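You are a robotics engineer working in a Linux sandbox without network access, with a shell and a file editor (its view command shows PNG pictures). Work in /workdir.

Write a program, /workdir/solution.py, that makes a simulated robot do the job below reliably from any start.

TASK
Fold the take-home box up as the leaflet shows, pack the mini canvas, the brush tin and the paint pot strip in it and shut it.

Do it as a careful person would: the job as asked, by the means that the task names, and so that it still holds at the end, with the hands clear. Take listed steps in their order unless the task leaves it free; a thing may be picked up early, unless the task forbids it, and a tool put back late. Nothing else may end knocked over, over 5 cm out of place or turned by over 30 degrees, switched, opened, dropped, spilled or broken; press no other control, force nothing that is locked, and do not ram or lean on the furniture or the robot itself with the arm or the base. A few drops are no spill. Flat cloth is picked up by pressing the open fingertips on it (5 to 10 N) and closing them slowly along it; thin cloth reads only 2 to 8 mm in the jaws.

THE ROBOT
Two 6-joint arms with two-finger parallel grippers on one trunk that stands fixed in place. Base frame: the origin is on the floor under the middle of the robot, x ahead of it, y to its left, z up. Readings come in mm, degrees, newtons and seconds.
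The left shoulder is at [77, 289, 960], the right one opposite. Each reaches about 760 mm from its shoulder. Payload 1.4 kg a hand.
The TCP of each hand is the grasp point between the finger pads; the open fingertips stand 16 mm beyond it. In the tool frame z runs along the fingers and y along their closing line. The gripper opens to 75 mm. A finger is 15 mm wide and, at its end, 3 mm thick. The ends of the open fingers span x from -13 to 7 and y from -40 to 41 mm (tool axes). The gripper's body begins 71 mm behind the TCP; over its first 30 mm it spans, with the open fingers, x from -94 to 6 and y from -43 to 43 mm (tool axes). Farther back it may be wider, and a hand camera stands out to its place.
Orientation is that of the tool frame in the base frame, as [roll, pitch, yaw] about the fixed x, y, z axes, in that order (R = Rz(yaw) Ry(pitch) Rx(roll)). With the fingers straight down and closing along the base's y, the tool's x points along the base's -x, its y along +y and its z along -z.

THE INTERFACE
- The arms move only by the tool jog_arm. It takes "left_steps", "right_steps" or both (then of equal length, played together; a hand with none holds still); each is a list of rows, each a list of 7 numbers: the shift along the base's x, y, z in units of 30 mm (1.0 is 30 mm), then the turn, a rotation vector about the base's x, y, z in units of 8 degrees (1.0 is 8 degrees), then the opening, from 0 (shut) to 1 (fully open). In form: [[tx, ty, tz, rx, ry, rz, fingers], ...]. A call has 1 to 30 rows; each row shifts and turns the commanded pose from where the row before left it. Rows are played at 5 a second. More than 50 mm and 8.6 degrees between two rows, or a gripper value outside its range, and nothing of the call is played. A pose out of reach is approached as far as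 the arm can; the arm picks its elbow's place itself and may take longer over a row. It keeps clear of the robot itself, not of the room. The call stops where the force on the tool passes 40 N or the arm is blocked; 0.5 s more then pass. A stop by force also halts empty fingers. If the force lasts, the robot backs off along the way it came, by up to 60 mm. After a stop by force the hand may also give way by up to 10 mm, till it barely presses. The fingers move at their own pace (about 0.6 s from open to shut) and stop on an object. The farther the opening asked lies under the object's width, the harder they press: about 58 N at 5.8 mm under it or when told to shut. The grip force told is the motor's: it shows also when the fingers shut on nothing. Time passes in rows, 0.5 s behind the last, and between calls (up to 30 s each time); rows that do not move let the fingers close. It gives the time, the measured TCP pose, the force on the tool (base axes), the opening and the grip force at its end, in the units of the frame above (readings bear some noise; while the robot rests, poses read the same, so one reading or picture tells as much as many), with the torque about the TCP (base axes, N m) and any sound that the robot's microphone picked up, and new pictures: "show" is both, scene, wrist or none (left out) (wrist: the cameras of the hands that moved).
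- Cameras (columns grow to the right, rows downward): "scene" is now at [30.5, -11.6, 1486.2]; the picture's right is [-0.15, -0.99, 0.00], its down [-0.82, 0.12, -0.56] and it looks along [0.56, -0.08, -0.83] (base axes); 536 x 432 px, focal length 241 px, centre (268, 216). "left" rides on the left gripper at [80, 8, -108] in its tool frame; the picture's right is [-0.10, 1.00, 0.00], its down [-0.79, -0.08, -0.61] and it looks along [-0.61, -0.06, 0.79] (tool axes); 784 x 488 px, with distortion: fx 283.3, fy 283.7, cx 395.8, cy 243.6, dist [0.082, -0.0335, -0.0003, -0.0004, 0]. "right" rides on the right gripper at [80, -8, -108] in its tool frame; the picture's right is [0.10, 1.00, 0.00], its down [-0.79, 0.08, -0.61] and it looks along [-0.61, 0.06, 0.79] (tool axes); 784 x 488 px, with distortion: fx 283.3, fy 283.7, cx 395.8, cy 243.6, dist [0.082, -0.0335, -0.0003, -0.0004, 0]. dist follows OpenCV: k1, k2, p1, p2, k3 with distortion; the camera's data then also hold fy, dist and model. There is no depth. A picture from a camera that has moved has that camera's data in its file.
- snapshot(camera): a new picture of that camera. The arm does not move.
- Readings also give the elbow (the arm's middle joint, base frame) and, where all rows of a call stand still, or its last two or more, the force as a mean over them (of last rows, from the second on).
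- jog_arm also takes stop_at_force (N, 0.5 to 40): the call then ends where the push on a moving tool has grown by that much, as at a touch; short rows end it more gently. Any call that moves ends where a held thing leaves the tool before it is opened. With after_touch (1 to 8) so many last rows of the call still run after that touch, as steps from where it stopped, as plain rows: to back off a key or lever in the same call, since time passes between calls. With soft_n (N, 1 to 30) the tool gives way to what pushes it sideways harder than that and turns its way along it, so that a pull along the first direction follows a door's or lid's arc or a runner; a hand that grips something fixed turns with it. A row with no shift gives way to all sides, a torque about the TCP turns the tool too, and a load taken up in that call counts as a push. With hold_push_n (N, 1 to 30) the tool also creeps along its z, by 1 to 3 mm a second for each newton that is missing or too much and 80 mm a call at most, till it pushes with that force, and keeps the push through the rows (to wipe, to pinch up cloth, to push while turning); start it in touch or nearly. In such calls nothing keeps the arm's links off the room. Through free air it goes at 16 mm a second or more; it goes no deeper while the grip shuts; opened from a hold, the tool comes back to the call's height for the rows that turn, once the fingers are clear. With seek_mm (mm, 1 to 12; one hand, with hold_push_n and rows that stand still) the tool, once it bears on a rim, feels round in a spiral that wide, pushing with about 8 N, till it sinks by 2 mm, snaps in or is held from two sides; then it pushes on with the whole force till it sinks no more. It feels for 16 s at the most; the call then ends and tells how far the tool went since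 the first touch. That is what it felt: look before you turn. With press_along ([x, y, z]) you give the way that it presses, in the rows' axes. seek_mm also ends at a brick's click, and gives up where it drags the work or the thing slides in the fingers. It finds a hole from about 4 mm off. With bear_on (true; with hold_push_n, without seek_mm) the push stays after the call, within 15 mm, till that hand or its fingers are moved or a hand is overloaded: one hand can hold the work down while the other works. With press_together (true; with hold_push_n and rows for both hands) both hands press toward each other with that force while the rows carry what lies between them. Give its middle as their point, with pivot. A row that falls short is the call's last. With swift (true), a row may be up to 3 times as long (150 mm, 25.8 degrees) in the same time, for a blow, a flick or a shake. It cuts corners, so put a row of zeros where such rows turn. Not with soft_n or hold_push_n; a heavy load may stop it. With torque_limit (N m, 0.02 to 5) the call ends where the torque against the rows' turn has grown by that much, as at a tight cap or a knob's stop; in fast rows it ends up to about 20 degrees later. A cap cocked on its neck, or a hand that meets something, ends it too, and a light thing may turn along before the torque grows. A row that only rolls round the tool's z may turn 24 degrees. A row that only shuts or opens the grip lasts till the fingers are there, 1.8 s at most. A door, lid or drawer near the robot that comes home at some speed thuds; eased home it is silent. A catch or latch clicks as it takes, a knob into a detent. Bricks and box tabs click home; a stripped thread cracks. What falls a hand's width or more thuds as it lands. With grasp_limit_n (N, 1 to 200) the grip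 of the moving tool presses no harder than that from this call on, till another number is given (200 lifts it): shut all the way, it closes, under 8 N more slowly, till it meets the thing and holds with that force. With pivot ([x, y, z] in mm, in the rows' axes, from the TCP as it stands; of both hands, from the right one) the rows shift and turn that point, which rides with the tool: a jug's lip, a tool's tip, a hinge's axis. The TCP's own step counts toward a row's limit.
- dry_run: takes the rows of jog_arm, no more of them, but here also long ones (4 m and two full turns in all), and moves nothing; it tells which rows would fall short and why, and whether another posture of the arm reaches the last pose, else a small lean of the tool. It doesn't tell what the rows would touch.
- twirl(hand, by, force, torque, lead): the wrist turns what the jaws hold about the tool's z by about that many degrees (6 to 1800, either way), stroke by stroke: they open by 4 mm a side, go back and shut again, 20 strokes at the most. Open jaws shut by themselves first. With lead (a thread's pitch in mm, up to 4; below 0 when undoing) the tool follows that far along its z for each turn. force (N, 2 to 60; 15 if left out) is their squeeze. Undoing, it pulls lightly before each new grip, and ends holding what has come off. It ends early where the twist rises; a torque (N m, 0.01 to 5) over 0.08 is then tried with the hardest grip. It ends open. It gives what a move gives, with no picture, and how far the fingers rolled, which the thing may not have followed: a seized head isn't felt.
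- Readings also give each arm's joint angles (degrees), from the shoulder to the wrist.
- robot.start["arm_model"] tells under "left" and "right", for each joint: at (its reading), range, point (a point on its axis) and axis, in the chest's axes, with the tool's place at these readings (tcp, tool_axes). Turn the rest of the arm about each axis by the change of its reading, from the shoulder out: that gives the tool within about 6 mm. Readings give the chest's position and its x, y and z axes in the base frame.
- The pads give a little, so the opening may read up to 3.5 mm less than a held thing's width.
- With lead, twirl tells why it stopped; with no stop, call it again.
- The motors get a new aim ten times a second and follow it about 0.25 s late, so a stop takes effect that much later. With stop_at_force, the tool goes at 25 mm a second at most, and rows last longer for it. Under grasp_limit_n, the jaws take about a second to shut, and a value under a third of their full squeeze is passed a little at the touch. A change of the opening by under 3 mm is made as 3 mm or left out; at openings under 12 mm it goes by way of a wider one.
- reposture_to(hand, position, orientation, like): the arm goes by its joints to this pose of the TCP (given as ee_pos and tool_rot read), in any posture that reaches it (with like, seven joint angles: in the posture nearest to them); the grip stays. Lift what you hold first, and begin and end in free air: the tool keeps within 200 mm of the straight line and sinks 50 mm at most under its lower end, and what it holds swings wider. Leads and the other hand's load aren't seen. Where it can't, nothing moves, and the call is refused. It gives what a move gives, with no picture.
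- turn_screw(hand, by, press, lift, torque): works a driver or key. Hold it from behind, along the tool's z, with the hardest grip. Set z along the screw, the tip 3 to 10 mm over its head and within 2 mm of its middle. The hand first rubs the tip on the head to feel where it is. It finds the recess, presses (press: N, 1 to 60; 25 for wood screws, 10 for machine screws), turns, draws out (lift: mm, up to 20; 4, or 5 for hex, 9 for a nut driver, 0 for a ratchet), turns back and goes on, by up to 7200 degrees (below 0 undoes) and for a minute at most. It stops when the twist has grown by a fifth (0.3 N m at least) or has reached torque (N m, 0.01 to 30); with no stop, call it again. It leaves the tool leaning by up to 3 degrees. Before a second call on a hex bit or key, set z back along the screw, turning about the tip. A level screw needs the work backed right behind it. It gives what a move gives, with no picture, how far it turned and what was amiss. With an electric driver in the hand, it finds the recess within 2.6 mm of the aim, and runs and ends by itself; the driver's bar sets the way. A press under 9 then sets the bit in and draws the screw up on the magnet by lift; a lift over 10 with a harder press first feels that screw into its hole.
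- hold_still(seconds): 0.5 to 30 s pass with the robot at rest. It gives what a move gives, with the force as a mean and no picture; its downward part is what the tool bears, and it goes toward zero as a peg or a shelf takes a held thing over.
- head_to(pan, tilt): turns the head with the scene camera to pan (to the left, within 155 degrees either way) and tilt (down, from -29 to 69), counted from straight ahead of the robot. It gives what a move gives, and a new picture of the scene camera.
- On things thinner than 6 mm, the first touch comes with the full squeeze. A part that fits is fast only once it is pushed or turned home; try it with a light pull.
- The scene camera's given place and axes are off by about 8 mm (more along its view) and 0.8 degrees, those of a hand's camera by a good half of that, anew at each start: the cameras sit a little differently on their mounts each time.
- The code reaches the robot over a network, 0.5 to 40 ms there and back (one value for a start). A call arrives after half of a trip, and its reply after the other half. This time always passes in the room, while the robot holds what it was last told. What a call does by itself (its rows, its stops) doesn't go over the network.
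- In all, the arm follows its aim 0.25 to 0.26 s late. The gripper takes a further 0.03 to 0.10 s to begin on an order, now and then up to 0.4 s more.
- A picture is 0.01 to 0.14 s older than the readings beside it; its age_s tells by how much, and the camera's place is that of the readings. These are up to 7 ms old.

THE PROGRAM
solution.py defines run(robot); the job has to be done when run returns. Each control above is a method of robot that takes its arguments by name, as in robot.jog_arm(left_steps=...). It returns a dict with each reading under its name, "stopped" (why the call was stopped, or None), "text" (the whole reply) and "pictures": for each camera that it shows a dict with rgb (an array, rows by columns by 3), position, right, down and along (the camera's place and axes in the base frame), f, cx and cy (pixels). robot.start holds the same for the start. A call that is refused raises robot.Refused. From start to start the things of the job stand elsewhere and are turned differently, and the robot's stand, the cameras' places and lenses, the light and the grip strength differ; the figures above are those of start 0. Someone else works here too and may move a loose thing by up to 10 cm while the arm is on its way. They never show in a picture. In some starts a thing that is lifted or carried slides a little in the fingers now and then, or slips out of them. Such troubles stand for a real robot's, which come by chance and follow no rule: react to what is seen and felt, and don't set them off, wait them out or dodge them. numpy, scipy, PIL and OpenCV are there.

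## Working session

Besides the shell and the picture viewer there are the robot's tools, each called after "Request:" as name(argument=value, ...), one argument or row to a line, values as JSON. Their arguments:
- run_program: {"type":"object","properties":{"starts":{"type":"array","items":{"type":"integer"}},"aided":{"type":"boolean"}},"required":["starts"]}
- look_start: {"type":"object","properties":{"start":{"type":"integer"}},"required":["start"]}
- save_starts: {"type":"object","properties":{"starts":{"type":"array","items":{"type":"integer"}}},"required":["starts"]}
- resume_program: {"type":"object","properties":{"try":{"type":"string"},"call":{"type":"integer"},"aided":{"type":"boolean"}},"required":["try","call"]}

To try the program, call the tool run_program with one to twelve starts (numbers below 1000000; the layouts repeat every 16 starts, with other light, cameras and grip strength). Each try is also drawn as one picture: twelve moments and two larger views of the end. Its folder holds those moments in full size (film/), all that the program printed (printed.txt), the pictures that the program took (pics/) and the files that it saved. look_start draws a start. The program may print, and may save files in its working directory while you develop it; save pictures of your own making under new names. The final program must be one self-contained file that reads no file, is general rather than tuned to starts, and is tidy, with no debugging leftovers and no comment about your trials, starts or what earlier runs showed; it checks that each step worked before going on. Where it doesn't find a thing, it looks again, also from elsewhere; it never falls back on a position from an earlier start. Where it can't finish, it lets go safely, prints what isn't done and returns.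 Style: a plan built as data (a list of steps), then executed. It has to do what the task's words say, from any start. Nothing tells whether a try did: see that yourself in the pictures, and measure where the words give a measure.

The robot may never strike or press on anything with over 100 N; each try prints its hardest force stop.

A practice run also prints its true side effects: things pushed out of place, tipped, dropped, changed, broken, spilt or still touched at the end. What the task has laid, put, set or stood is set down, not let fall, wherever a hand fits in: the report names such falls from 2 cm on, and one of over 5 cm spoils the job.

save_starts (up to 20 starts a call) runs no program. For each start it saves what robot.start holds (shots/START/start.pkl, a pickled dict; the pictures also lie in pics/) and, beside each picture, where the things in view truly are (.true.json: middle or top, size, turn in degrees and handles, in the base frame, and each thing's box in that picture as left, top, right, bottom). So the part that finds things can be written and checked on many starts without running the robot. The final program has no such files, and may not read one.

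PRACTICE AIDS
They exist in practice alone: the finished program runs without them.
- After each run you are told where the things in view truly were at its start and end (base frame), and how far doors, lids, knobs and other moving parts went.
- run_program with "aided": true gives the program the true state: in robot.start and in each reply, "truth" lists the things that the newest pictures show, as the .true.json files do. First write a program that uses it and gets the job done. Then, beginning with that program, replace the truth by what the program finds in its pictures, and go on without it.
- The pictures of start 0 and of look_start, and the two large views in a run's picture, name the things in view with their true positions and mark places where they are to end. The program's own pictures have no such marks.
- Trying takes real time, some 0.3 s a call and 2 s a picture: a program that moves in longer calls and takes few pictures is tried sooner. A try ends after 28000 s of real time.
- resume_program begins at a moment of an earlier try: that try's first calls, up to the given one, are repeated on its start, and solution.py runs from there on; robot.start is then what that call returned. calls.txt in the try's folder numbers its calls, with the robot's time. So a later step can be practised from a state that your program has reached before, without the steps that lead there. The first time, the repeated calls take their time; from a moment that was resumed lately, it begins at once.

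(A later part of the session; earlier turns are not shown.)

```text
start 84: the program ran to its end; ended at 784 s after 464 calls; force stops 1, the hardest at 40 N; side effects: none; picture: runs/093_start84/film.png
truly, at the start (base frame, mm): take-home box middle [376.0, -212.0, 731.0], turned -176.0 degrees; mini canvas middle [424.0, 209.0, 738.0], turned 112.0 degrees; take-home box inside top [376.0, -214.0, 733.0], turned -176.0 degrees; brush tin middle [545.0, 243.0, 738.0], turned 159.0 degrees; paint pot strip middle [394.0, 104.0, 739.0], turned -175.0 degrees; take-home box right side middle [263.0, -219.0, 731.0], turned to -0.0 degrees (shut 90.0, open 0.0); take-home box front wall middle [369.0, -94.0, 731.0], turned to -0.0 degrees (shut 90.0, open 0.0); take-home box wall top middle [367.0, -64.0, 731.0], turned to -0.0 degrees (shut 90.0, open 0.0); take-home box right front ear middle [256.0, -102.0, 731.0], turned to -0.0 degrees (shut 90.0, open 0.0); take-home box left side middle [489.0, -205.0, 731.0], turned to 0.0 degrees (shut 90.0, open 0.0); take-home box back wall middle [383.0, -330.0, 731.0], turned to -0.0 degrees (shut 90.0, open 0.0); take-home box inner wall middle [365.0, -35.0, 731.0], turned to -0.0 degrees (shut 90.0, open 0.0); take-home box left front ear middle [481.0, -88.0, 731.0], turned to -0.0 degrees (shut 90.0, open 0.0); take-home box right back ear middle [271.0, -336.0, 731.0], turned to 0.0 degrees (shut 90.0, open 0.0); take-home box left back ear middle [496.0, -322.0, 731.0], turned to 0.0 degrees (shut 90.0, open 0.0); take-home box lid middle [391.0, -443.0, 731.0], turned to 0.0 degrees (shut 90.0, open 0.0)
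truly, at the end (base frame, mm): take-home box middle [395.0, -177.0, 731.0], turned -177.0 degrees; mini canvas middle [424.0, 209.0, 738.0], turned 112.0 degrees; take-home box inside top [395.0, -179.0, 733.0], turned -177.0 degrees; brush tin middle [545.0, 243.0, 738.0], turned 159.0 degrees; paint pot strip middle [330.0, 141.0, 739.0], turned -173.0 degrees; take-home box right back ear middle [341.0, -266.0, 759.0], turned to 93.2 degrees (shut 90.0, open 0.0); take-home box right side middle [308.0, -181.0, 758.0], turned to 88.7 degrees (shut 90.0, open 0.0); take-home box left back ear middle [457.0, -267.0, 759.0], turned to 81.7 degrees (shut 90.0, open 0.0); take-home box wall top middle [391.0, -89.0, 785.0], turned to 80.0 degrees (shut 90.0, open 0.0); take-home box back wall middle [400.0, -295.0, 731.0], turned to -0.0 degrees (shut 90.0, open 0.0); take-home box right front ear middle [334.0, -91.0, 759.0], turned to 89.6 degrees (shut 90.0, open 0.0); take-home box left side middle [482.0, -173.0, 758.0], turned to 88.7 degrees (shut 90.0, open 0.0); take-home box inner wall middle [391.0, -93.0, 760.0], turned to 99.1 degrees (shut 90.0, open 0.0); take-home box front wall middle [391.0, -85.0, 758.0], turned to 89.6 degrees (shut 90.0, open 0.0); take-home box lid middle [405.0, -408.0, 731.0], turned to 0.0 degrees (shut 90.0, open 0.0); take-home box right lid wing middle [303.0, -416.0, 732.0], turned to 0.4 degrees (shut 90.0, open 0.0)
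truly, parts that move: take-home box right side turns from 90 (shut) to 0 (open) degrees: -0 at the start, -0 to 135.9 on the way, 88.7 at the end; take-home box front wall turns from 90 (shut) to 0 (open) degrees: -0 at the start, -1.9 to 94.4 on the way, 89.6 at the end; take-home box wall top turns from 90 (shut) to 0 (open) degrees: -0 at the start, -0.3 to 98.4 on the way, 80 at the end; take-home box right front ear turns from 90 (shut) to 0 (open) degrees: -0 at the start, -2.8 to 144.8 on the way, 89.6 at the end; take-home box left side turns from 90 (shut) to 0 (open) degrees: 0 at the start, 0 to 132.6 on the way, 88.7 at the end; take-home box back wall turns from 90 (shut) to 0 (open) degrees: -0 at the start, -2.4 to 2.2 on the way, -0 at the end; take-home box inner wall turns from 90 (shut) to 0 (open) degrees: -0 at the start, -0 to 107.9 on the way, 99.1 at the end; take-home box left front ear turns from 90 (shut) to 0 (open) degrees: -0 at the start, -1.2 to 147 on the way, 89.6 at the end
FAILED fold the front wall up and roll it over the ears till the tabs click: Trouble(Trouble('the left hand cannot reach [373. -79. 812.] [47. 74. 25. [] t=784

start 85: the program ran to its end; ended at 1448 s after 820 calls; force stops 1, the hardest at 40 N; side effects: none; picture: runs/093_start85/film.png
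truly, at the start (base frame, mm): take-home box middle [397.0, -160.0, 731.0], turned -178.0 degrees; mini canvas middle [491.0, 243.0, 738.0], turned 142.0 degrees; take-home box inside top [397.0, -162.0, 733.0], turned -178.0 degrees; brush tin middle [503.0, 65.0, 738.0], turned -46.0 degrees; paint pot strip middle [343.0, 131.0, 739.0], turned -107.0 degrees; take-home box right side middle [284.0, -165.0, 731.0], turned to 0.0 degrees (shut 90.0, open 0.0); take-home box inner wall middle [390.0, 17.0, 731.0], turned to -0.0 degrees (shut 90.0, open 0.0); take-home box back wall middle [402.0, -278.0, 731.0], turned to -0.0 degrees (shut 90.0, open 0.0); take-home box front wall middle [392.0, -42.0, 731.0], turned to -0.0 degrees (shut 90.0, open 0.0); take-home box right back ear middle [289.0, -282.0, 731.0], turned to 0.0 degrees (shut 90.0, open 0.0); take-home box wall top middle [391.0, -12.0, 731.0], turned to -0.0 degrees (shut 90.0, open 0.0); take-home box right front ear middle [280.0, -47.0, 731.0], turned to -0.0 degrees (shut 90.0, open 0.0); take-home box left side middle [510.0, -155.0, 731.0], turned to 0.0 degrees (shut 90.0, open 0.0); take-home box left back ear middle [515.0, -273.0, 731.0], turned to 0.0 degrees (shut 90.0, open 0.0); take-home box left front ear middle [505.0, -38.0, 731.0], turned to -0.0 degrees (shut 90.0, open 0.0); take-home box lid middle [407.0, -391.0, 731.0], turned to 0.0 degrees (shut 90.0, open 0.0)
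truly, at the end (base frame, mm): take-home box wall top middle [378.0, -28.0, 785.0], turned to 80.3 degrees (shut 90.0, open 0.0); take-home box front wall middle [377.0, -25.0, 758.0], turned to 89.6 degrees (shut 90.0, open 0.0); take-home box inner wall middle [378.0, -32.0, 760.0], turned to 98.8 degrees (shut 90.0, open 0.0); take-home box lid flap middle [378.0, -37.0, 756.0], turned to 85.5 degrees (shut 90.0, open 0.0); take-home box right back ear middle [331.0, -208.0, 758.0], turned to 89.6 degrees (shut 90.0, open 0.0); take-home box lid middle [384.0, -124.0, 781.0], turned to 94.4 degrees (shut 90.0, open 0.0); take-home box right side middle [297.0, -122.0, 758.0], turned to 89.7 degrees (shut 90.0, open 0.0); take-home box right lid wing middle [304.0, -126.0, 760.0], turned to 96.1 degrees (shut 90.0, open 0.0); take-home box back wall middle [389.0, -209.0, 758.0], turned to 87.8 degrees (shut 90.0, open 0.0); take-home box left side middle [470.0, -111.0, 758.0], turned to 89.7 degrees (shut 90.0, open 0.0); box leaflet middle [691.0, 76.0, 863.0], turned -82.0 degrees
truly, parts that move: take-home box right side turns from 90 (shut) to 0 (open) degrees: 0 at the start, 0 to 133.7 on the way, 89.7 at the end; take-home box inner wall turns from 90 (shut) to 0 (open) degrees: -0 at the start, -0 to 108.7 on the way, 98.8 at the end; take-home box back wall turns from 90 (shut) to 0 (open) degrees: -0 at the start, -1.9 to 90.5 on the way, 87.8 at the end; take-home box front wall turns from 90 (shut) to 0 (open) degrees: -0 at the start, -3.2 to 92.2 on the way, 89.6 at the end; take-home box right back ear turns from 90 (shut) to 0 (open) degrees: 0 at the start, -0.1 to 162.2 on the way, 89.6 at the end; take-home box wall top turns from 90 (shut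) to 0 (open) degrees: -0 at the start, -0.3 to 97.6 on the way, 80.3 at the end; take-home box right front ear turns from 90 (shut) to 0 (open) degrees: -0 at the start, -0 to 144.8 on the way, 89.6 at the end; take-home box left side turns from 90 (shut) to 0 (open) degrees: 0 at the start, 0 to 143.5 on the way, 89.7 at the end
END [] t=1448

start 86: the program ran to its end; ended at 1632 s after 938 calls; force stops 0; side effects: none; picture: runs/093_start86/film.png
truly, at the start (base frame, mm): take-home box middle [351.0, -124.0, 731.0], turned 152.0 degrees; mini canvas middle [306.0, 176.0, 738.0], turned 157.0 degrees; take-home box inside top [350.0, -126.0, 733.0], turned 152.0 degrees; brush tin middle [402.0, 156.0, 738.0], turned 76.0 degrees; paint pot strip middle [472.0, 198.0, 739.0], turned -101.0 degrees; take-home box right side middle [252.0, -70.0, 731.0], turned to -0.0 degrees (shut 90.0, open 0.0); take-home box front wall middle [407.0, -20.0, 731.0], turned to -0.0 degrees (shut 90.0, open 0.0); take-home box back wall middle [295.0, -228.0, 731.0], turned to -0.0 degrees (shut 90.0, open 0.0); take-home box right front ear middle [308.0, 33.0, 731.0], turned to -0.0 degrees (shut 90.0, open 0.0); take-home box right back ear middle [196.0, -174.0, 731.0], turned to 0.0 degrees (shut 90.0, open 0.0); take-home box wall top middle [422.0, 6.0, 731.0], turned to -0.0 degrees (shut 90.0, open 0.0); take-home box left side middle [451.0, -178.0, 731.0], turned to -0.0 degrees (shut 90.0, open 0.0); take-home box inner wall middle [436.0, 32.0, 731.0], turned to -0.0 degrees (shut 90.0, open 0.0); take-home box left front ear middle [506.0, -75.0, 731.0], turned to -0.0 degrees (shut 90.0, open 0.0); take-home box left back ear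 middle [395.0, -281.0, 731.0], turned to 0.0 degrees (shut 90.0, open 0.0); take-home box lid middle [241.0, -328.0, 731.0], turned to -0.0 degrees (shut 90.0, open 0.0)
truly, at the end (base frame, mm): take-home box middle [371.0, -85.0, 731.0], turned -175.0 degrees; take-home box wall top middle [362.0, 3.0, 785.0], turned to 81.7 degrees (shut 90.0, open 0.0); take-home box front wall middle [362.0, 6.0, 758.0], turned to 89.5 degrees (shut 90.0, open 0.0); take-home box inner wall middle [362.0, -1.0, 759.0], turned to 97.5 degrees (shut 90.0, open 0.0); take-home box lid flap middle [363.0, -5.0, 756.0], turned to 85.4 degrees (shut 90.0, open 0.0); take-home box lid middle [371.0, -92.0, 781.0], turned to 94.4 degrees (shut 90.0, open 0.0); take-home box right side middle [284.0, -93.0, 758.0], turned to 89.7 degrees (shut 90.0, open 0.0); take-home box right back ear middle [322.0, -179.0, 758.0], turned to 89.6 degrees (shut 90.0, open 0.0); take-home box right lid wing middle [292.0, -97.0, 761.0], turned to 98.7 degrees (shut 90.0, open 0.0); take-home box back wall middle [379.0, -177.0, 758.0], turned to 87.8 degrees (shut 90.0, open 0.0); take-home box left side middle [457.0, -77.0, 758.0], turned to 89.7 degrees (shut 90.0, open 0.0); box leaflet middle [660.0, 114.0, 863.0], turned -81.0 degrees; figure leaflet middle [661.0, -375.0, 863.0], turned 90.0 degrees
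truly, parts that move: take-home box right side turns from 90 (shut) to 0 (open) degrees: -0 at the start, -0 to 127.1 on the way, 89.7 at the end; take-home box front wall turns from 90 (shut) to 0 (open) degrees: -0 at the start, -2.3 to 95.2 on the way, 89.5 at the end; take-home box back wall turns from 90 (shut) to 0 (open) degrees: -0 at the start, -0.6 to 90.6 on the way, 87.8 at the end; take-home box right front ear turns from 90 (shut) to 0 (open) degrees: -0 at the start, -0 to 144.2 on the way, 89.6 at the end; take-home box right back ear turns from 90 (shut) to 0 (open) degrees: 0 at the start, 0 to 161.5 on the way, 89.6 at the end; take-home box wall top turns from 90 (shut) to 0 (open) degrees: -0 at the start, -0.3 to 98.4 on the way, 81.7 at the end; take-home box left side turns from 90 (shut) to 0 (open) degrees: -0 at the start, -0 to 133.9 on the way, 89.7 at the end; take-home box inner wall turns from 90 (shut) to 0 (open) degrees: -0 at the start, -0 to 106.5 on the way, 97.5 at the end
END [] t=1632

start 87: the program ran to its end; ended at 1284 s after 718 calls; force stops 3, the hardest at 40 N; side effects: none; picture: runs/093_start87/film.png
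truly, at the start (base frame, mm): take-home box middle [386.0, -205.0, 731.0], turned -168.0 degrees; mini canvas middle [400.0, 185.0, 738.0], turned -24.0 degrees; take-home box inside top [386.0, -206.0, 733.0], turned -168.0 degrees; brush tin middle [494.0, 116.0, 738.0], turned -85.0 degrees; paint pot strip middle [319.0, 74.0, 739.0], turned -110.0 degrees; take-home box right front ear middle [251.0, -113.0, 731.0], turned to -0.0 degrees (shut 90.0, open 0.0); take-home box wall top middle [356.0, -60.0, 731.0], turned to -0.0 degrees (shut 90.0, open 0.0); take-home box front wall middle [362.0, -89.0, 731.0], turned to -0.0 degrees (shut 90.0, open 0.0); take-home box inner wall middle [350.0, -31.0, 731.0], turned to -0.0 degrees (shut 90.0, open 0.0); take-home box right side middle [275.0, -228.0, 731.0], turned to -0.0 degrees (shut 90.0, open 0.0); take-home box left front ear middle [473.0, -66.0, 731.0], turned to -0.0 degrees (shut 90.0, open 0.0); take-home box right back ear middle [299.0, -343.0, 731.0], turned to 0.0 degrees (shut 90.0, open 0.0); take-home box left side middle [497.0, -182.0, 731.0], turned to 0.0 degrees (shut 90.0, open 0.0); take-home box back wall middle [410.0, -320.0, 731.0], turned to -0.0 degrees (shut 90.0, open 0.0); box leaflet middle [691.0, 83.0, 863.0], turned -88.0 degrees; take-home box left back ear middle [521.0, -297.0, 731.0], turned to 0.0 degrees (shut 90.0, open 0.0)
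truly, at the end (base frame, mm): take-home box middle [391.0, -150.0, 732.0], turned -172.0 degrees; mini canvas middle [400.0, 185.0, 738.0], turned -24.0 degrees; take-home box inside top [392.0, -151.0, 733.0], turned -172.0 degrees; brush tin middle [497.0, 191.0, 738.0], turned -85.0 degrees; paint pot strip middle [303.0, 187.0, 739.0], turned -110.0 degrees; take-home box right back ear middle [346.0, -244.0, 759.0], turned to 90.8 degrees (shut 90.0, open 0.0); take-home box right side middle [305.0, -161.0, 758.0], turned to 88.8 degrees (shut 90.0, open 0.0); take-home box wall top middle [380.0, -62.0, 785.0], turned to 81.2 degrees (shut 90.0, open 0.0); take-home box left back ear middle [460.0, -227.0, 759.0], turned to 93.9 degrees (shut 90.0, open 0.0); take-home box back wall middle [407.0, -267.0, 732.0], turned to -0.0 degrees (shut 90.0, open 0.0); take-home box right front ear middle [322.0, -70.0, 759.0], turned to 89.6 degrees (shut 90.0, open 0.0); take-home box inner wall middle [380.0, -66.0, 759.0], turned to 97.9 degrees (shut 90.0, open 0.0); take-home box front wall middle [379.0, -59.0, 758.0], turned to 89.5 degrees (shut 90.0, open 0.0); take-home box left side middle [478.0, -138.0, 758.0], turned to 88.7 degrees (shut 90.0, open 0.0); take-home box left front ear middle [437.0, -54.0, 759.0], turned to 89.6 degrees (shut 90.0, open 0.0); take-home box right lid wing middle [320.0, -396.0, 732.0], turned to 0.6 degrees (shut 90.0, open 0.0)
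truly, parts that move: take-home box right front ear turns from 90 (shut) to 0 (open) degrees: -0 at the start, -9.6 to 144.1 on the way, 89.6 at the end; take-home box wall top turns from 90 (shut) to 0 (open) degrees: -0 at the start, -0.3 to 98.4 on the way, 81.2 at the end; take-home box front wall turns from 90 (shut) to 0 (open) degrees: -0 at the start, -5 to 93.5 on the way, 89.5 at the end; take-home box inner wall turns from 90 (shut) to 0 (open) degrees: -0 at the start, -0 to 106.7 on the way, 97.9 at the end; take-home box right side turns from 90 (shut) to 0 (open) degrees: -0 at the start, -0 to 140.9 on the way, 88.8 at the end; take-home box left front ear turns from 90 (shut) to 0 (open) degrees: -0 at the start, -1.1 to 147.3 on the way, 89.6 at the end; take-home box right back ear turns from 90 (shut) to 0 (open) degrees: 0 at the start, -9.8 to 161.7 on the way, 90.8 at the end; take-home box left side turns from 90 (shut) to 0 (open) degrees: 0 at the start, 0 to 134 on the way, 88.7 at the end
FAILED fold the far wing in: Trouble('it did not come out right') [] t=1284

start 89: the program ran to its end; ended at 1411 s after 799 calls; force stops 3, the hardest at 53 N; side effects: none; picture: runs/093_start89/film.png
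truly, at the start (base frame, mm): take-home box middle [443.0, -136.0, 731.0], turned -171.0 degrees; mini canvas middle [403.0, 215.0, 738.0], turned 66.0 degrees; take-home box inside top [444.0, -137.0, 733.0], turned -171.0 degrees; brush tin middle [552.0, 249.0, 738.0], turned 57.0 degrees; paint pot strip middle [486.0, 120.0, 739.0], turned 19.0 degrees; take-home box right front ear middle [314.0, -37.0, 731.0], turned to -0.0 degrees (shut 90.0, open 0.0); take-home box right side middle [332.0, -153.0, 731.0], turned to -0.0 degrees (shut 90.0, open 0.0); take-home box front wall middle [425.0, -19.0, 731.0], turned to -0.0 degrees (shut 90.0, open 0.0); take-home box wall top middle [421.0, 11.0, 731.0], turned to -0.0 degrees (shut 90.0, open 0.0); take-home box inner wall middle [416.0, 40.0, 731.0], turned to -0.0 degrees (shut 90.0, open 0.0); take-home box right back ear middle [350.0, -269.0, 731.0], turned to 0.0 degrees (shut 90.0, open 0.0); take-home box back wall middle [461.0, -253.0, 731.0], turned to -0.0 degrees (shut 90.0, open 0.0); take-home box left front ear middle [537.0, -2.0, 731.0], turned to -0.0 degrees (shut 90.0, open 0.0); take-home box left side middle [555.0, -118.0, 731.0], turned to 0.0 degrees (shut 90.0, open 0.0); take-home box left back ear middle [573.0, -235.0, 731.0], turned to 0.0 degrees (shut 90.0, open 0.0); take-home box right lid wing middle [378.0, -383.0, 731.0], turned to 0.0 degrees (shut 90.0, open 0.0)
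truly, at the end (base frame, mm): take-home box wall top middle [393.0, -12.0, 785.0], turned to 81.9 degrees (shut 90.0, open 0.0); take-home box front wall middle [393.0, -9.0, 758.0], turned to 89.5 degrees (shut 90.0, open 0.0); take-home box inner wall middle [393.0, -16.0, 759.0], turned to 97.2 degrees (shut 90.0, open 0.0); take-home box lid flap middle [392.0, -21.0, 756.0], turned to 85.4 degrees (shut 90.0, open 0.0); take-home box lid middle [392.0, -108.0, 781.0], turned to 94.4 degrees (shut 90.0, open 0.0); take-home box right side middle [305.0, -100.0, 758.0], turned to 89.7 degrees (shut 90.0, open 0.0); take-home box right lid wing middle [312.0, -105.0, 760.0], turned to 96.9 degrees (shut 90.0, open 0.0); take-home box right back ear middle [334.0, -189.0, 758.0], turned to 89.5 degrees (shut 90.0, open 0.0); take-home box back wall middle [391.0, -193.0, 758.0], turned to 87.8 degrees (shut 90.0, open 0.0); take-home box left side middle [478.0, -102.0, 758.0], turned to 89.7 degrees (shut 90.0, open 0.0)
truly, parts that move: take-home box right front ear turns from 90 (shut) to 0 (open) degrees: -0 at the start, -2.2 to 145.4 on the way, 89.6 at the end; take-home box right side turns from 90 (shut) to 0 (open) degrees: -0 at the start, -0 to 134.8 on the way, 89.7 at the end; take-home box front wall turns from 90 (shut) to 0 (open) degrees: -0 at the start, -3.1 to 93.6 on the way, 89.5 at the end; take-home box wall top turns from 90 (shut) to 0 (open) degrees: -0 at the start, -0.3 to 98.3 on the way, 81.9 at the end; take-home box inner wall turns from 90 (shut) to 0 (open) degrees: -0 at the start, -0 to 101.6 on the way, 97.2 at the end; take-home box right back ear turns from 90 (shut) to 0 (open) degrees: 0 at the start, -2.1 to 162.1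 on the way, 89.5 at the end; take-home box back wall turns from 90 (shut) to 0 (open) degrees: -0 at the start, -1.9 to 90.5 on the way, 87.8 at the end; take-home box left front ear turns from 90 (shut) to 0 (open) degrees: -0 at the start, -1 to 146.6 on the way, 89.6 at the end
END [] t=1411

start 90: the program ran to its end; ended at 1557 s after 872 calls; force stops 2, the hardest at 40 N; side effects: none; picture: runs/093_start90/film.png
truly, at the start (base frame, mm): take-home box middle [346.0, -82.0, 731.0], turned -173.0 degrees; mini canvas middle [264.0, 315.0, 738.0], turned 123.0 degrees; take-home box inside top [346.0, -84.0, 733.0], turned -173.0 degrees; brush tin middle [402.0, 279.0, 738.0], turned 113.0 degrees; paint pot strip middle [403.0, 147.0, 739.0], turned 165.0 degrees; take-home box right side middle [234.0, -96.0, 731.0], turned to 0.0 degrees (shut 90.0, open 0.0); take-home box front wall middle [331.0, 35.0, 731.0], turned to -0.0 degrees (shut 90.0, open 0.0); take-home box inner wall middle [324.0, 94.0, 731.0], turned to -0.0 degrees (shut 90.0, open 0.0); take-home box wall top middle [328.0, 65.0, 731.0], turned to -0.0 degrees (shut 90.0, open 0.0); take-home box left side middle [458.0, -68.0, 731.0], turned to 0.0 degrees (shut 90.0, open 0.0); take-home box right front ear middle [219.0, 21.0, 731.0], turned to -0.0 degrees (shut 90.0, open 0.0); take-home box back wall middle [360.0, -199.0, 731.0], turned to -0.0 degrees (shut 90.0, open 0.0); take-home box right back ear middle [248.0, -213.0, 731.0], turned to 0.0 degrees (shut 90.0, open 0.0); take-home box left front ear middle [444.0, 49.0, 731.0], turned to -0.0 degrees (shut 90.0, open 0.0); take-home box left back ear middle [473.0, -185.0, 731.0],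 turned to 0.0 degrees (shut 90.0, open 0.0); take-home box lid middle [374.0, -312.0, 731.0], turned to 0.0 degrees (shut 90.0, open 0.0)
truly, at the end (base frame, mm): take-home box wall top middle [377.0, -5.0, 785.0], turned to 80.4 degrees (shut 90.0, open 0.0); take-home box front wall middle [376.0, -1.0, 758.0], turned to 89.5 degrees (shut 90.0, open 0.0); take-home box inner wall middle [377.0, -9.0, 759.0], turned to 98.7 degrees (shut 90.0, open 0.0); take-home box lid flap middle [377.0, -13.0, 756.0], turned to 85.4 degrees (shut 90.0, open 0.0); take-home box lid middle [383.0, -100.0, 781.0], turned to 94.4 degrees (shut 90.0, open 0.0); take-home box right side middle [296.0, -99.0, 758.0], turned to 89.7 degrees (shut 90.0, open 0.0); take-home box right lid wing middle [304.0, -103.0, 761.0], turned to 98.5 degrees (shut 90.0, open 0.0); take-home box right back ear middle [331.0, -185.0, 758.0], turned to 89.5 degrees (shut 90.0, open 0.0); take-home box back wall middle [389.0, -186.0, 758.0], turned to 87.8 degrees (shut 90.0, open 0.0); take-home box left side middle [469.0, -87.0, 758.0], turned to 89.7 degrees (shut 90.0, open 0.0); box leaflet middle [670.0, 97.0, 863.0], turned -89.0 degrees; figure leaflet middle [663.0, -374.0, 863.0], turned 90.0 degrees
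truly, parts that move: take-home box right side turns from 90 (shut) to 0 (open) degrees: 0 at the start, 0 to 134.1 on the way, 89.7 at the end; take-home box front wall turns from 90 (shut) to 0 (open) degrees: -0 at the start, -4.1 to 93.5 on the way, 89.5 at the end; take-home box inner wall turns from 90 (shut) to 0 (open) degrees: -0 at the start, -0 to 109.3 on the way, 98.7 at the end; take-home box wall top turns from 90 (shut) to 0 (open) degrees: -0 at the start, -0.3 to 98.1 on the way, 80.4 at the end; take-home box left side turns from 90 (shut) to 0 (open) degrees: 0 at the start, 0 to 132.7 on the way, 89.7 at the end; take-home box right front ear turns from 90 (shut) to 0 (open) degrees: -0 at the start, -0.2 to 147.8 on the way, 89.6 at the end; take-home box back wall turns from 90 (shut) to 0 (open) degrees: -0 at the start, -2 to 90.6 on the way, 87.8 at the end; take-home box right back ear turns from 90 (shut) to 0 (open) degrees: 0 at the start, -0.1 to 162.4 on the way, 89.5 at the end
END [] t=1556

start 91: the program ran to its end; ended at 1625 s after 908 calls; force stops 1, the hardest at 40 N; side effects: none; picture: runs/093_start91/film.png
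truly, at the start (base frame, mm): take-home box middle [405.0, -307.0, 731.0], turned -167.0 degrees; mini canvas middle [482.0, 162.0, 738.0], turned 135.0 degrees; take-home box inside top [405.0, -308.0, 733.0], turned -167.0 degrees; brush tin middle [512.0, 32.0, 738.0], turned -72.0 degrees; paint pot strip middle [395.0, -15.0, 739.0], turned 152.0 degrees; take-home box front wall middle [379.0, -191.0, 731.0], turned to -0.0 degrees (shut 90.0, open 0.0); take-home box right front ear middle [269.0, -217.0, 731.0], turned to -0.0 degrees (shut 90.0, open 0.0); take-home box wall top middle [373.0, -162.0, 731.0], turned to -0.0 degrees (shut 90.0, open 0.0); take-home box inner wall middle [366.0, -133.0, 731.0], turned to -0.0 degrees (shut 90.0, open 0.0); take-home box right side middle [295.0, -331.0, 731.0], turned to 0.0 degrees (shut 90.0, open 0.0); take-home box left front ear middle [490.0, -168.0, 731.0], turned to -0.0 degrees (shut 90.0, open 0.0); take-home box left side middle [516.0, -282.0, 731.0], turned to 0.0 degrees (shut 90.0, open 0.0); take-home box back wall middle [431.0, -422.0, 731.0], turned to -0.0 degrees (shut 90.0, open 0.0); take-home box right back ear middle [320.0, -446.0, 731.0], turned to 0.0 degrees (shut 90.0, open 0.0); take-home box left back ear middle [541.0, -397.0, 731.0], turned to 0.0 degrees (shut 90.0, open 0.0); take-home box lid middle [455.0, -533.0, 731.0], turned to 0.0 degrees (shut 90.0, open 0.0)
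truly, at the end (base frame, mm): take-home box middle [371.0, -151.0, 731.0], turned -174.0 degrees; take-home box wall top middle [362.0, -63.0, 785.0], turned to 81.8 degrees (shut 90.0, open 0.0); take-home box lid flap middle [363.0, -71.0, 772.0], turned to 89.7 degrees (shut 90.0, open 0.0); take-home box front wall middle [361.0, -59.0, 758.0], turned to 89.5 degrees (shut 90.0, open 0.0); take-home box inner wall middle [362.0, -66.0, 759.0], turned to 97.4 degrees (shut 90.0, open 0.0); take-home box right back ear middle [322.0, -244.0, 758.0], turned to 89.5 degrees (shut 90.0, open 0.0); take-home box back wall middle [380.0, -243.0, 758.0], turned to 87.4 degrees (shut 90.0, open 0.0); take-home box lid middle [371.0, -158.0, 789.0], turned to 89.4 degrees (shut 90.0, open 0.0); take-home box right lid wing middle [292.0, -161.0, 769.0], turned to 98.1 degrees (shut 90.0, open 0.0); take-home box right side middle [284.0, -159.0, 758.0], turned to 90.0 degrees (shut 90.0, open 0.0); take-home box left side middle [457.0, -142.0, 758.0], turned to 89.0 degrees (shut 90.0, open 0.0); box leaflet middle [689.0, -43.0, 863.0], turned -83.0 degrees
truly, parts that move: take-home box front wall turns from 90 (shut) to 0 (open) degrees: -0 at the start, -0.7 to 93.1 on the way, 89.5 at the end; take-home box right front ear turns from 90 (shut) to 0 (open) degrees: -0 at the start, -2.5 to 144.8 on the way, 89.6 at the end; take-home box wall top turns from 90 (shut) to 0 (open) degrees: -0 at the start, -0.3 to 98.3 on the way, 81.8 at the end; take-home box inner wall turns from 90 (shut) to 0 (open) degrees: -0 at the start, -0 to 107.2 on the way, 97.4 at the end; take-home box right side turns from 90 (shut) to 0 (open) degrees: 0 at the start, 0 to 135.7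 on the way, 90 at the end; take-home box left front ear turns from 90 (shut) to 0 (open) degrees: -0 at the start, -1.3 to 148.2 on the way, 89.6 at the end; take-home box left side turns from 90 (shut) to 0 (open) degrees: 0 at the start, 0 to 133.8 on the way, 89 at the end; take-home box back wall turns from 90 (shut) to 0 (open) degrees: -0 at the start, -2.2 to 90.5 on the way, 87.4 at the end
END [] t=1624

start 92: the program ran to its end; ended at 1714 s after 983 calls; force stops 2, the hardest at 46 N; side effects: none; picture: runs/093_start92/film.png
truly, at the start (base frame, mm): take-home box middle [424.0, -148.0, 731.0], turned 147.0 degrees; mini canvas middle [427.0, 238.0, 738.0], turned -179.0 degrees; take-home box inside top [423.0, -150.0, 733.0], turned 147.0 degrees; brush tin middle [333.0, 307.0, 738.0], turned -171.0 degrees; paint pot strip middle [515.0, 136.0, 739.0], turned 48.0 degrees; take-home box right side middle [329.0, -86.0, 731.0], turned to 0.0 degrees (shut 90.0, open 0.0); take-home box right back ear middle [265.0, -185.0, 731.0], turned to 0.0 degrees (shut 90.0, open 0.0); take-home box right front ear middle [394.0, 12.0, 731.0], turned to -0.0 degrees (shut 90.0, open 0.0); take-home box back wall middle [359.0, -247.0, 731.0], turned to -0.0 degrees (shut 90.0, open 0.0); take-home box front wall middle [489.0, -49.0, 731.0], turned to -0.0 degrees (shut 90.0, open 0.0); take-home box wall top middle [505.0, -24.0, 731.0], turned to -0.0 degrees (shut 90.0, open 0.0); take-home box inner wall middle [521.0, 0.0, 731.0], turned to -0.0 degrees (shut 90.0, open 0.0); take-home box right lid wing middle [209.0, -288.0, 731.0], turned to 0.0 degrees (shut 90.0, open 0.0); take-home box left side middle [519.0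, -210.0, 731.0], turned to -0.0 degrees (shut 90.0, open 0.0); take-home box lid middle [297.0, -342.0, 731.0], turned to -0.0 degrees (shut 90.0, open 0.0); take-home box left back ear middle [454.0, -309.0, 731.0], turned to 0.0 degrees (shut 90.0, open 0.0)
truly, at the end (base frame, mm): take-home box wall top middle [389.0, -85.0, 784.0], turned to 91.4 degrees (shut 90.0, open 0.0); take-home box right back ear middle [347.0, -266.0, 758.0], turned to 89.5 degrees (shut 90.0, open 0.0); take-home box front wall middle [389.0, -82.0, 758.0], turned to 89.5 degrees (shut 90.0, open 0.0); take-home box inner wall middle [390.0, -89.0, 758.0], turned to 87.8 degrees (shut 90.0, open 0.0); take-home box lid flap middle [390.0, -94.0, 756.0], turned to 85.4 degrees (shut 90.0, open 0.0); take-home box back wall middle [404.0, -266.0, 758.0], turned to 87.8 degrees (shut 90.0, open 0.0); take-home box right lid wing middle [318.0, -184.0, 761.0], turned to 98.9 degrees (shut 90.0, open 0.0); take-home box right side middle [310.0, -180.0, 758.0], turned to 89.7 degrees (shut 90.0, open 0.0); take-home box lid middle [397.0, -180.0, 781.0], turned to 94.4 degrees (shut 90.0, open 0.0); take-home box left side middle [483.0, -167.0, 758.0], turned to 89.7 degrees (shut 90.0, open 0.0); box leaflet middle [720.0, 69.0, 863.0], turned -86.0 degrees
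truly, parts that move: take-home box right side turns from 90 (shut) to 0 (open) degrees: 0 at the start, 0 to 134.1 on the way, 89.7 at the end; take-home box right back ear turns from 90 (shut) to 0 (open) degrees: 0 at the start, -1 to 161.6 on the way, 89.5 at the end; take-home box right front ear turns from 90 (shut) to 0 (open) degrees: -0 at the start, -0 to 144.7 on the way, 89.6 at the end; take-home box back wall turns from 90 (shut) to 0 (open) degrees: -0 at the start, -2.9 to 90.5 on the way, 87.8 at the end; take-home box front wall turns from 90 (shut) to 0 (open) degrees: -0 at the start, -5.8 to 95.5 on the way, 89.5 at the end; take-home box wall top turns from 90 (shut) to 0 (open) degrees: -0 at the start, -0.2 to 98.2 on the way, 91.4 at the end; take-home box inner wall turns from 90 (shut) to 0 (open) degrees: -0 at the start, -0 to 103.8 on the way, 87.8 at the end; take-home box right lid wing turns from 90 (shut) to 0 (open) degrees: 0 at the start, 0 to 170.3 on the way, 98.9 at the end
END [] t=1714

start 94: the program ran to its end; ended at 356 s after 240 calls; force stops 0; side effects: none; picture: runs/093_start94/film.png
truly, at the start (base frame, mm): take-home box middle [511.0, -311.0, 731.0], turned 167.0 degrees; mini canvas middle [490.0, 84.0, 738.0], turned 90.0 degrees; take-home box inside top [511.0, -313.0, 733.0], turned 167.0 degrees; brush tin middle [606.0, 17.0, 738.0], turned -131.0 degrees; paint pot strip middle [523.0, -66.0, 739.0], turned 179.0 degrees; take-home box right side middle [401.0, -285.0, 731.0], turned to 0.0 degrees (shut 90.0, open 0.0); take-home box right back ear middle [374.0, -399.0, 731.0], turned to 0.0 degrees (shut 90.0, open 0.0); take-home box right front ear middle [429.0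, -171.0, 731.0], turned to -0.0 degrees (shut 90.0, open 0.0); take-home box back wall middle [484.0, -426.0, 731.0], turned to -0.0 degrees (shut 90.0, open 0.0); take-home box right lid wing middle [357.0, -516.0, 731.0], turned to 0.0 degrees (shut 90.0, open 0.0); take-home box front wall middle [539.0, -196.0, 731.0], turned to -0.0 degrees (shut 90.0, open 0.0); take-home box wall top middle [546.0, -167.0, 731.0], turned to -0.0 degrees (shut 90.0, open 0.0); take-home box inner wall middle [553.0, -139.0, 731.0], turned to -0.0 degrees (shut 90.0, open 0.0); take-home box lid middle [458.0, -536.0, 731.0], turned to 0.0 degrees (shut 90.0, open 0.0); take-home box left side middle [622.0, -338.0, 731.0], turned to 0.0 degrees (shut 90.0, open 0.0); take-home box left back ear middle [594.0, -452.0, 731.0], turned to 0.0 degrees (shut 90.0, open 0.0)
truly, at the end (base frame, mm): take-home box middle [511.0, -311.0, 731.0], turned 167.0 degrees; mini canvas middle [465.0, 137.0, 738.0], turned -179.0 degrees; take-home box inside top [511.0, -313.0, 733.0], turned 167.0 degrees; brush tin middle [465.0, 138.0, 754.0], turned 179.0 degrees; paint pot strip middle [445.0, -11.0, 739.0], turned -154.0 degrees; take-home box right back ear middle [374.0, -399.0, 731.0], turned to 0.0 degrees (shut 90.0, open 0.0); take-home box right side middle [401.0, -285.0, 731.0], turned to 0.0 degrees (shut 90.0, open 0.0); take-home box back wall middle [484.0, -426.0, 731.0], turned to -0.0 degrees (shut 90.0, open 0.0); take-home box right lid wing middle [357.0, -516.0, 731.0], turned to 0.0 degrees (shut 90.0, open 0.0); take-home box lid middle [458.0, -536.0, 731.0], turned to 0.0 degrees (shut 90.0, open 0.0); take-home box right front ear middle [429.0, -171.0, 731.0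], turned to -0.0 degrees (shut 90.0, open 0.0); take-home box left back ear middle [594.0, -452.0, 731.0], turned to 0.0 degrees (shut 90.0, open 0.0); take-home box left side middle [622.0, -338.0, 731.0], turned to 0.0 degrees (shut 90.0, open 0.0); take-home box front wall middle [539.0, -196.0, 731.0], turned to -0.0 degrees (shut 90.0, open 0.0); take-home box left lid wing middle [557.0, -564.0, 731.0], turned to 0.0 degrees (shut 90.0, open 0.0); take-home box wall top middle [546.0, -167.0, 731.0], turned to -0.0 degrees (shut 90.0, open 0.0)
truly, parts that move: take-home box right side turns from 90 (shut) to 0 (open) degrees: 0 at the start, 0 to 0 on the way, 0 at the end; take-home box right back ear turns from 90 (shut) to 0 (open) degrees: 0 at the start, 0 to 0 on the way, 0 at the end; take-home box right front ear turns from 90 (shut) to 0 (open) degrees: -0 at the start, -0 to -0 on the way, -0 at the end; take-home box back wall turns from 90 (shut) to 0 (open) degrees: -0 at the start, -0 to -0 on the way, -0 at the end; take-home box right lid wing turns from 90 (shut) to 0 (open) degrees: 0 at the start, 0 to 0 on the way, 0 at the end; take-home box front wall turns from 90 (shut) to 0 (open) degrees: -0 at the start, -0 to -0 on the way, -0 at the end; take-home box wall top turns from 90 (shut) to 0 (open) degrees: -0 at the start, -0 to -0 on the way, -0 at the end; take-home box inner wall turns from 90 (shut) to 0 (open) degrees: -0 at the start, -0 to -0 on the way, -0 at the end
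FAILED make room: Trouble(Trouble('the mini canvas is not to be seen')) [] t=356
```

```bash
cd /workdir; ls; ls runs | tail -15; wc -l src/*.py; cat src/b.sh
```

```text
__pycache__
dev
lay.py
pics
runs
shots
solution.py
src
src_079
src_082
src_083
src_084
src_087
src_090
src_092
start0
092_start75
092_start76
092_start78
093_start80
093_start81
093_start82
093_start84
093_start85
093_start86
093_start87
093_start89
093_start90
093_start91
093_start92
093_start94
   363 src/arm.py
    48 src/cam.py
    24 src/const.py
     3 src/cur.py
    80 src/devjob.py
     6 src/head.py
   526 src/job1.py
   451 src/job2.py
   197 src/job3.py
    71 src/kin.py
    18 src/lk.py
    26 src/load.py
   117 src/mock.py
    77 src/model.py
    31 src/plan.py
    19 src/plan0.py
    16 src/pz.py
     1 src/resume.py
   241 src/see.py
    13 src/sm.py
    63 src/spy.py
    13 src/st.py
    12 src/stops.py
    16 src/t1.py
    19 src/t2.py
    16 src/t3.py
    80 src/things.py
    10 src/tm.py
  2557 total
#!/bin/bash
# b.sh "RUN:start:CK ..."|-  < run-body ; S="layouts for the mock"
cd /workdir/src; cat > cur.py
if [ "$1" = "-" ]; then echo > resume.py; else python3 - $1 <<'P'
import sys,glob,base64,zlib,pickle
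out=[]
for spec in sys.argv[1:]:
    r=spec.split(':'); d=glob.glob(f'/workdir/runs/{int(r[0]):03d}_start{r[1]}')[0]
    b=open(f'{d}/ck_{r[2]}.pkl','rb').read()
    out.append(base64.b64encode(zlib.compress(b)).decode())
    print(d.split('/')[-1],'call',pickle.loads(b)['n'])
open('resume.py','w').write('RESUME = %r\n'%out)
P
fi
cat head.py kin.py cam.py model.py see.py things.py arm.py const.py job1.py job2.py job3.py plan0.py plan.py spy.py devjob.py resume.py cur.py > ../solution.py; python3 -m py_compile ../solution.py
OMP_NUM_THREADS=1 OPENBLAS_NUM_THREADS=1 python3 mock.py $S 2>&1 | tail -${TAIL:-25} | cut -c1-200
```

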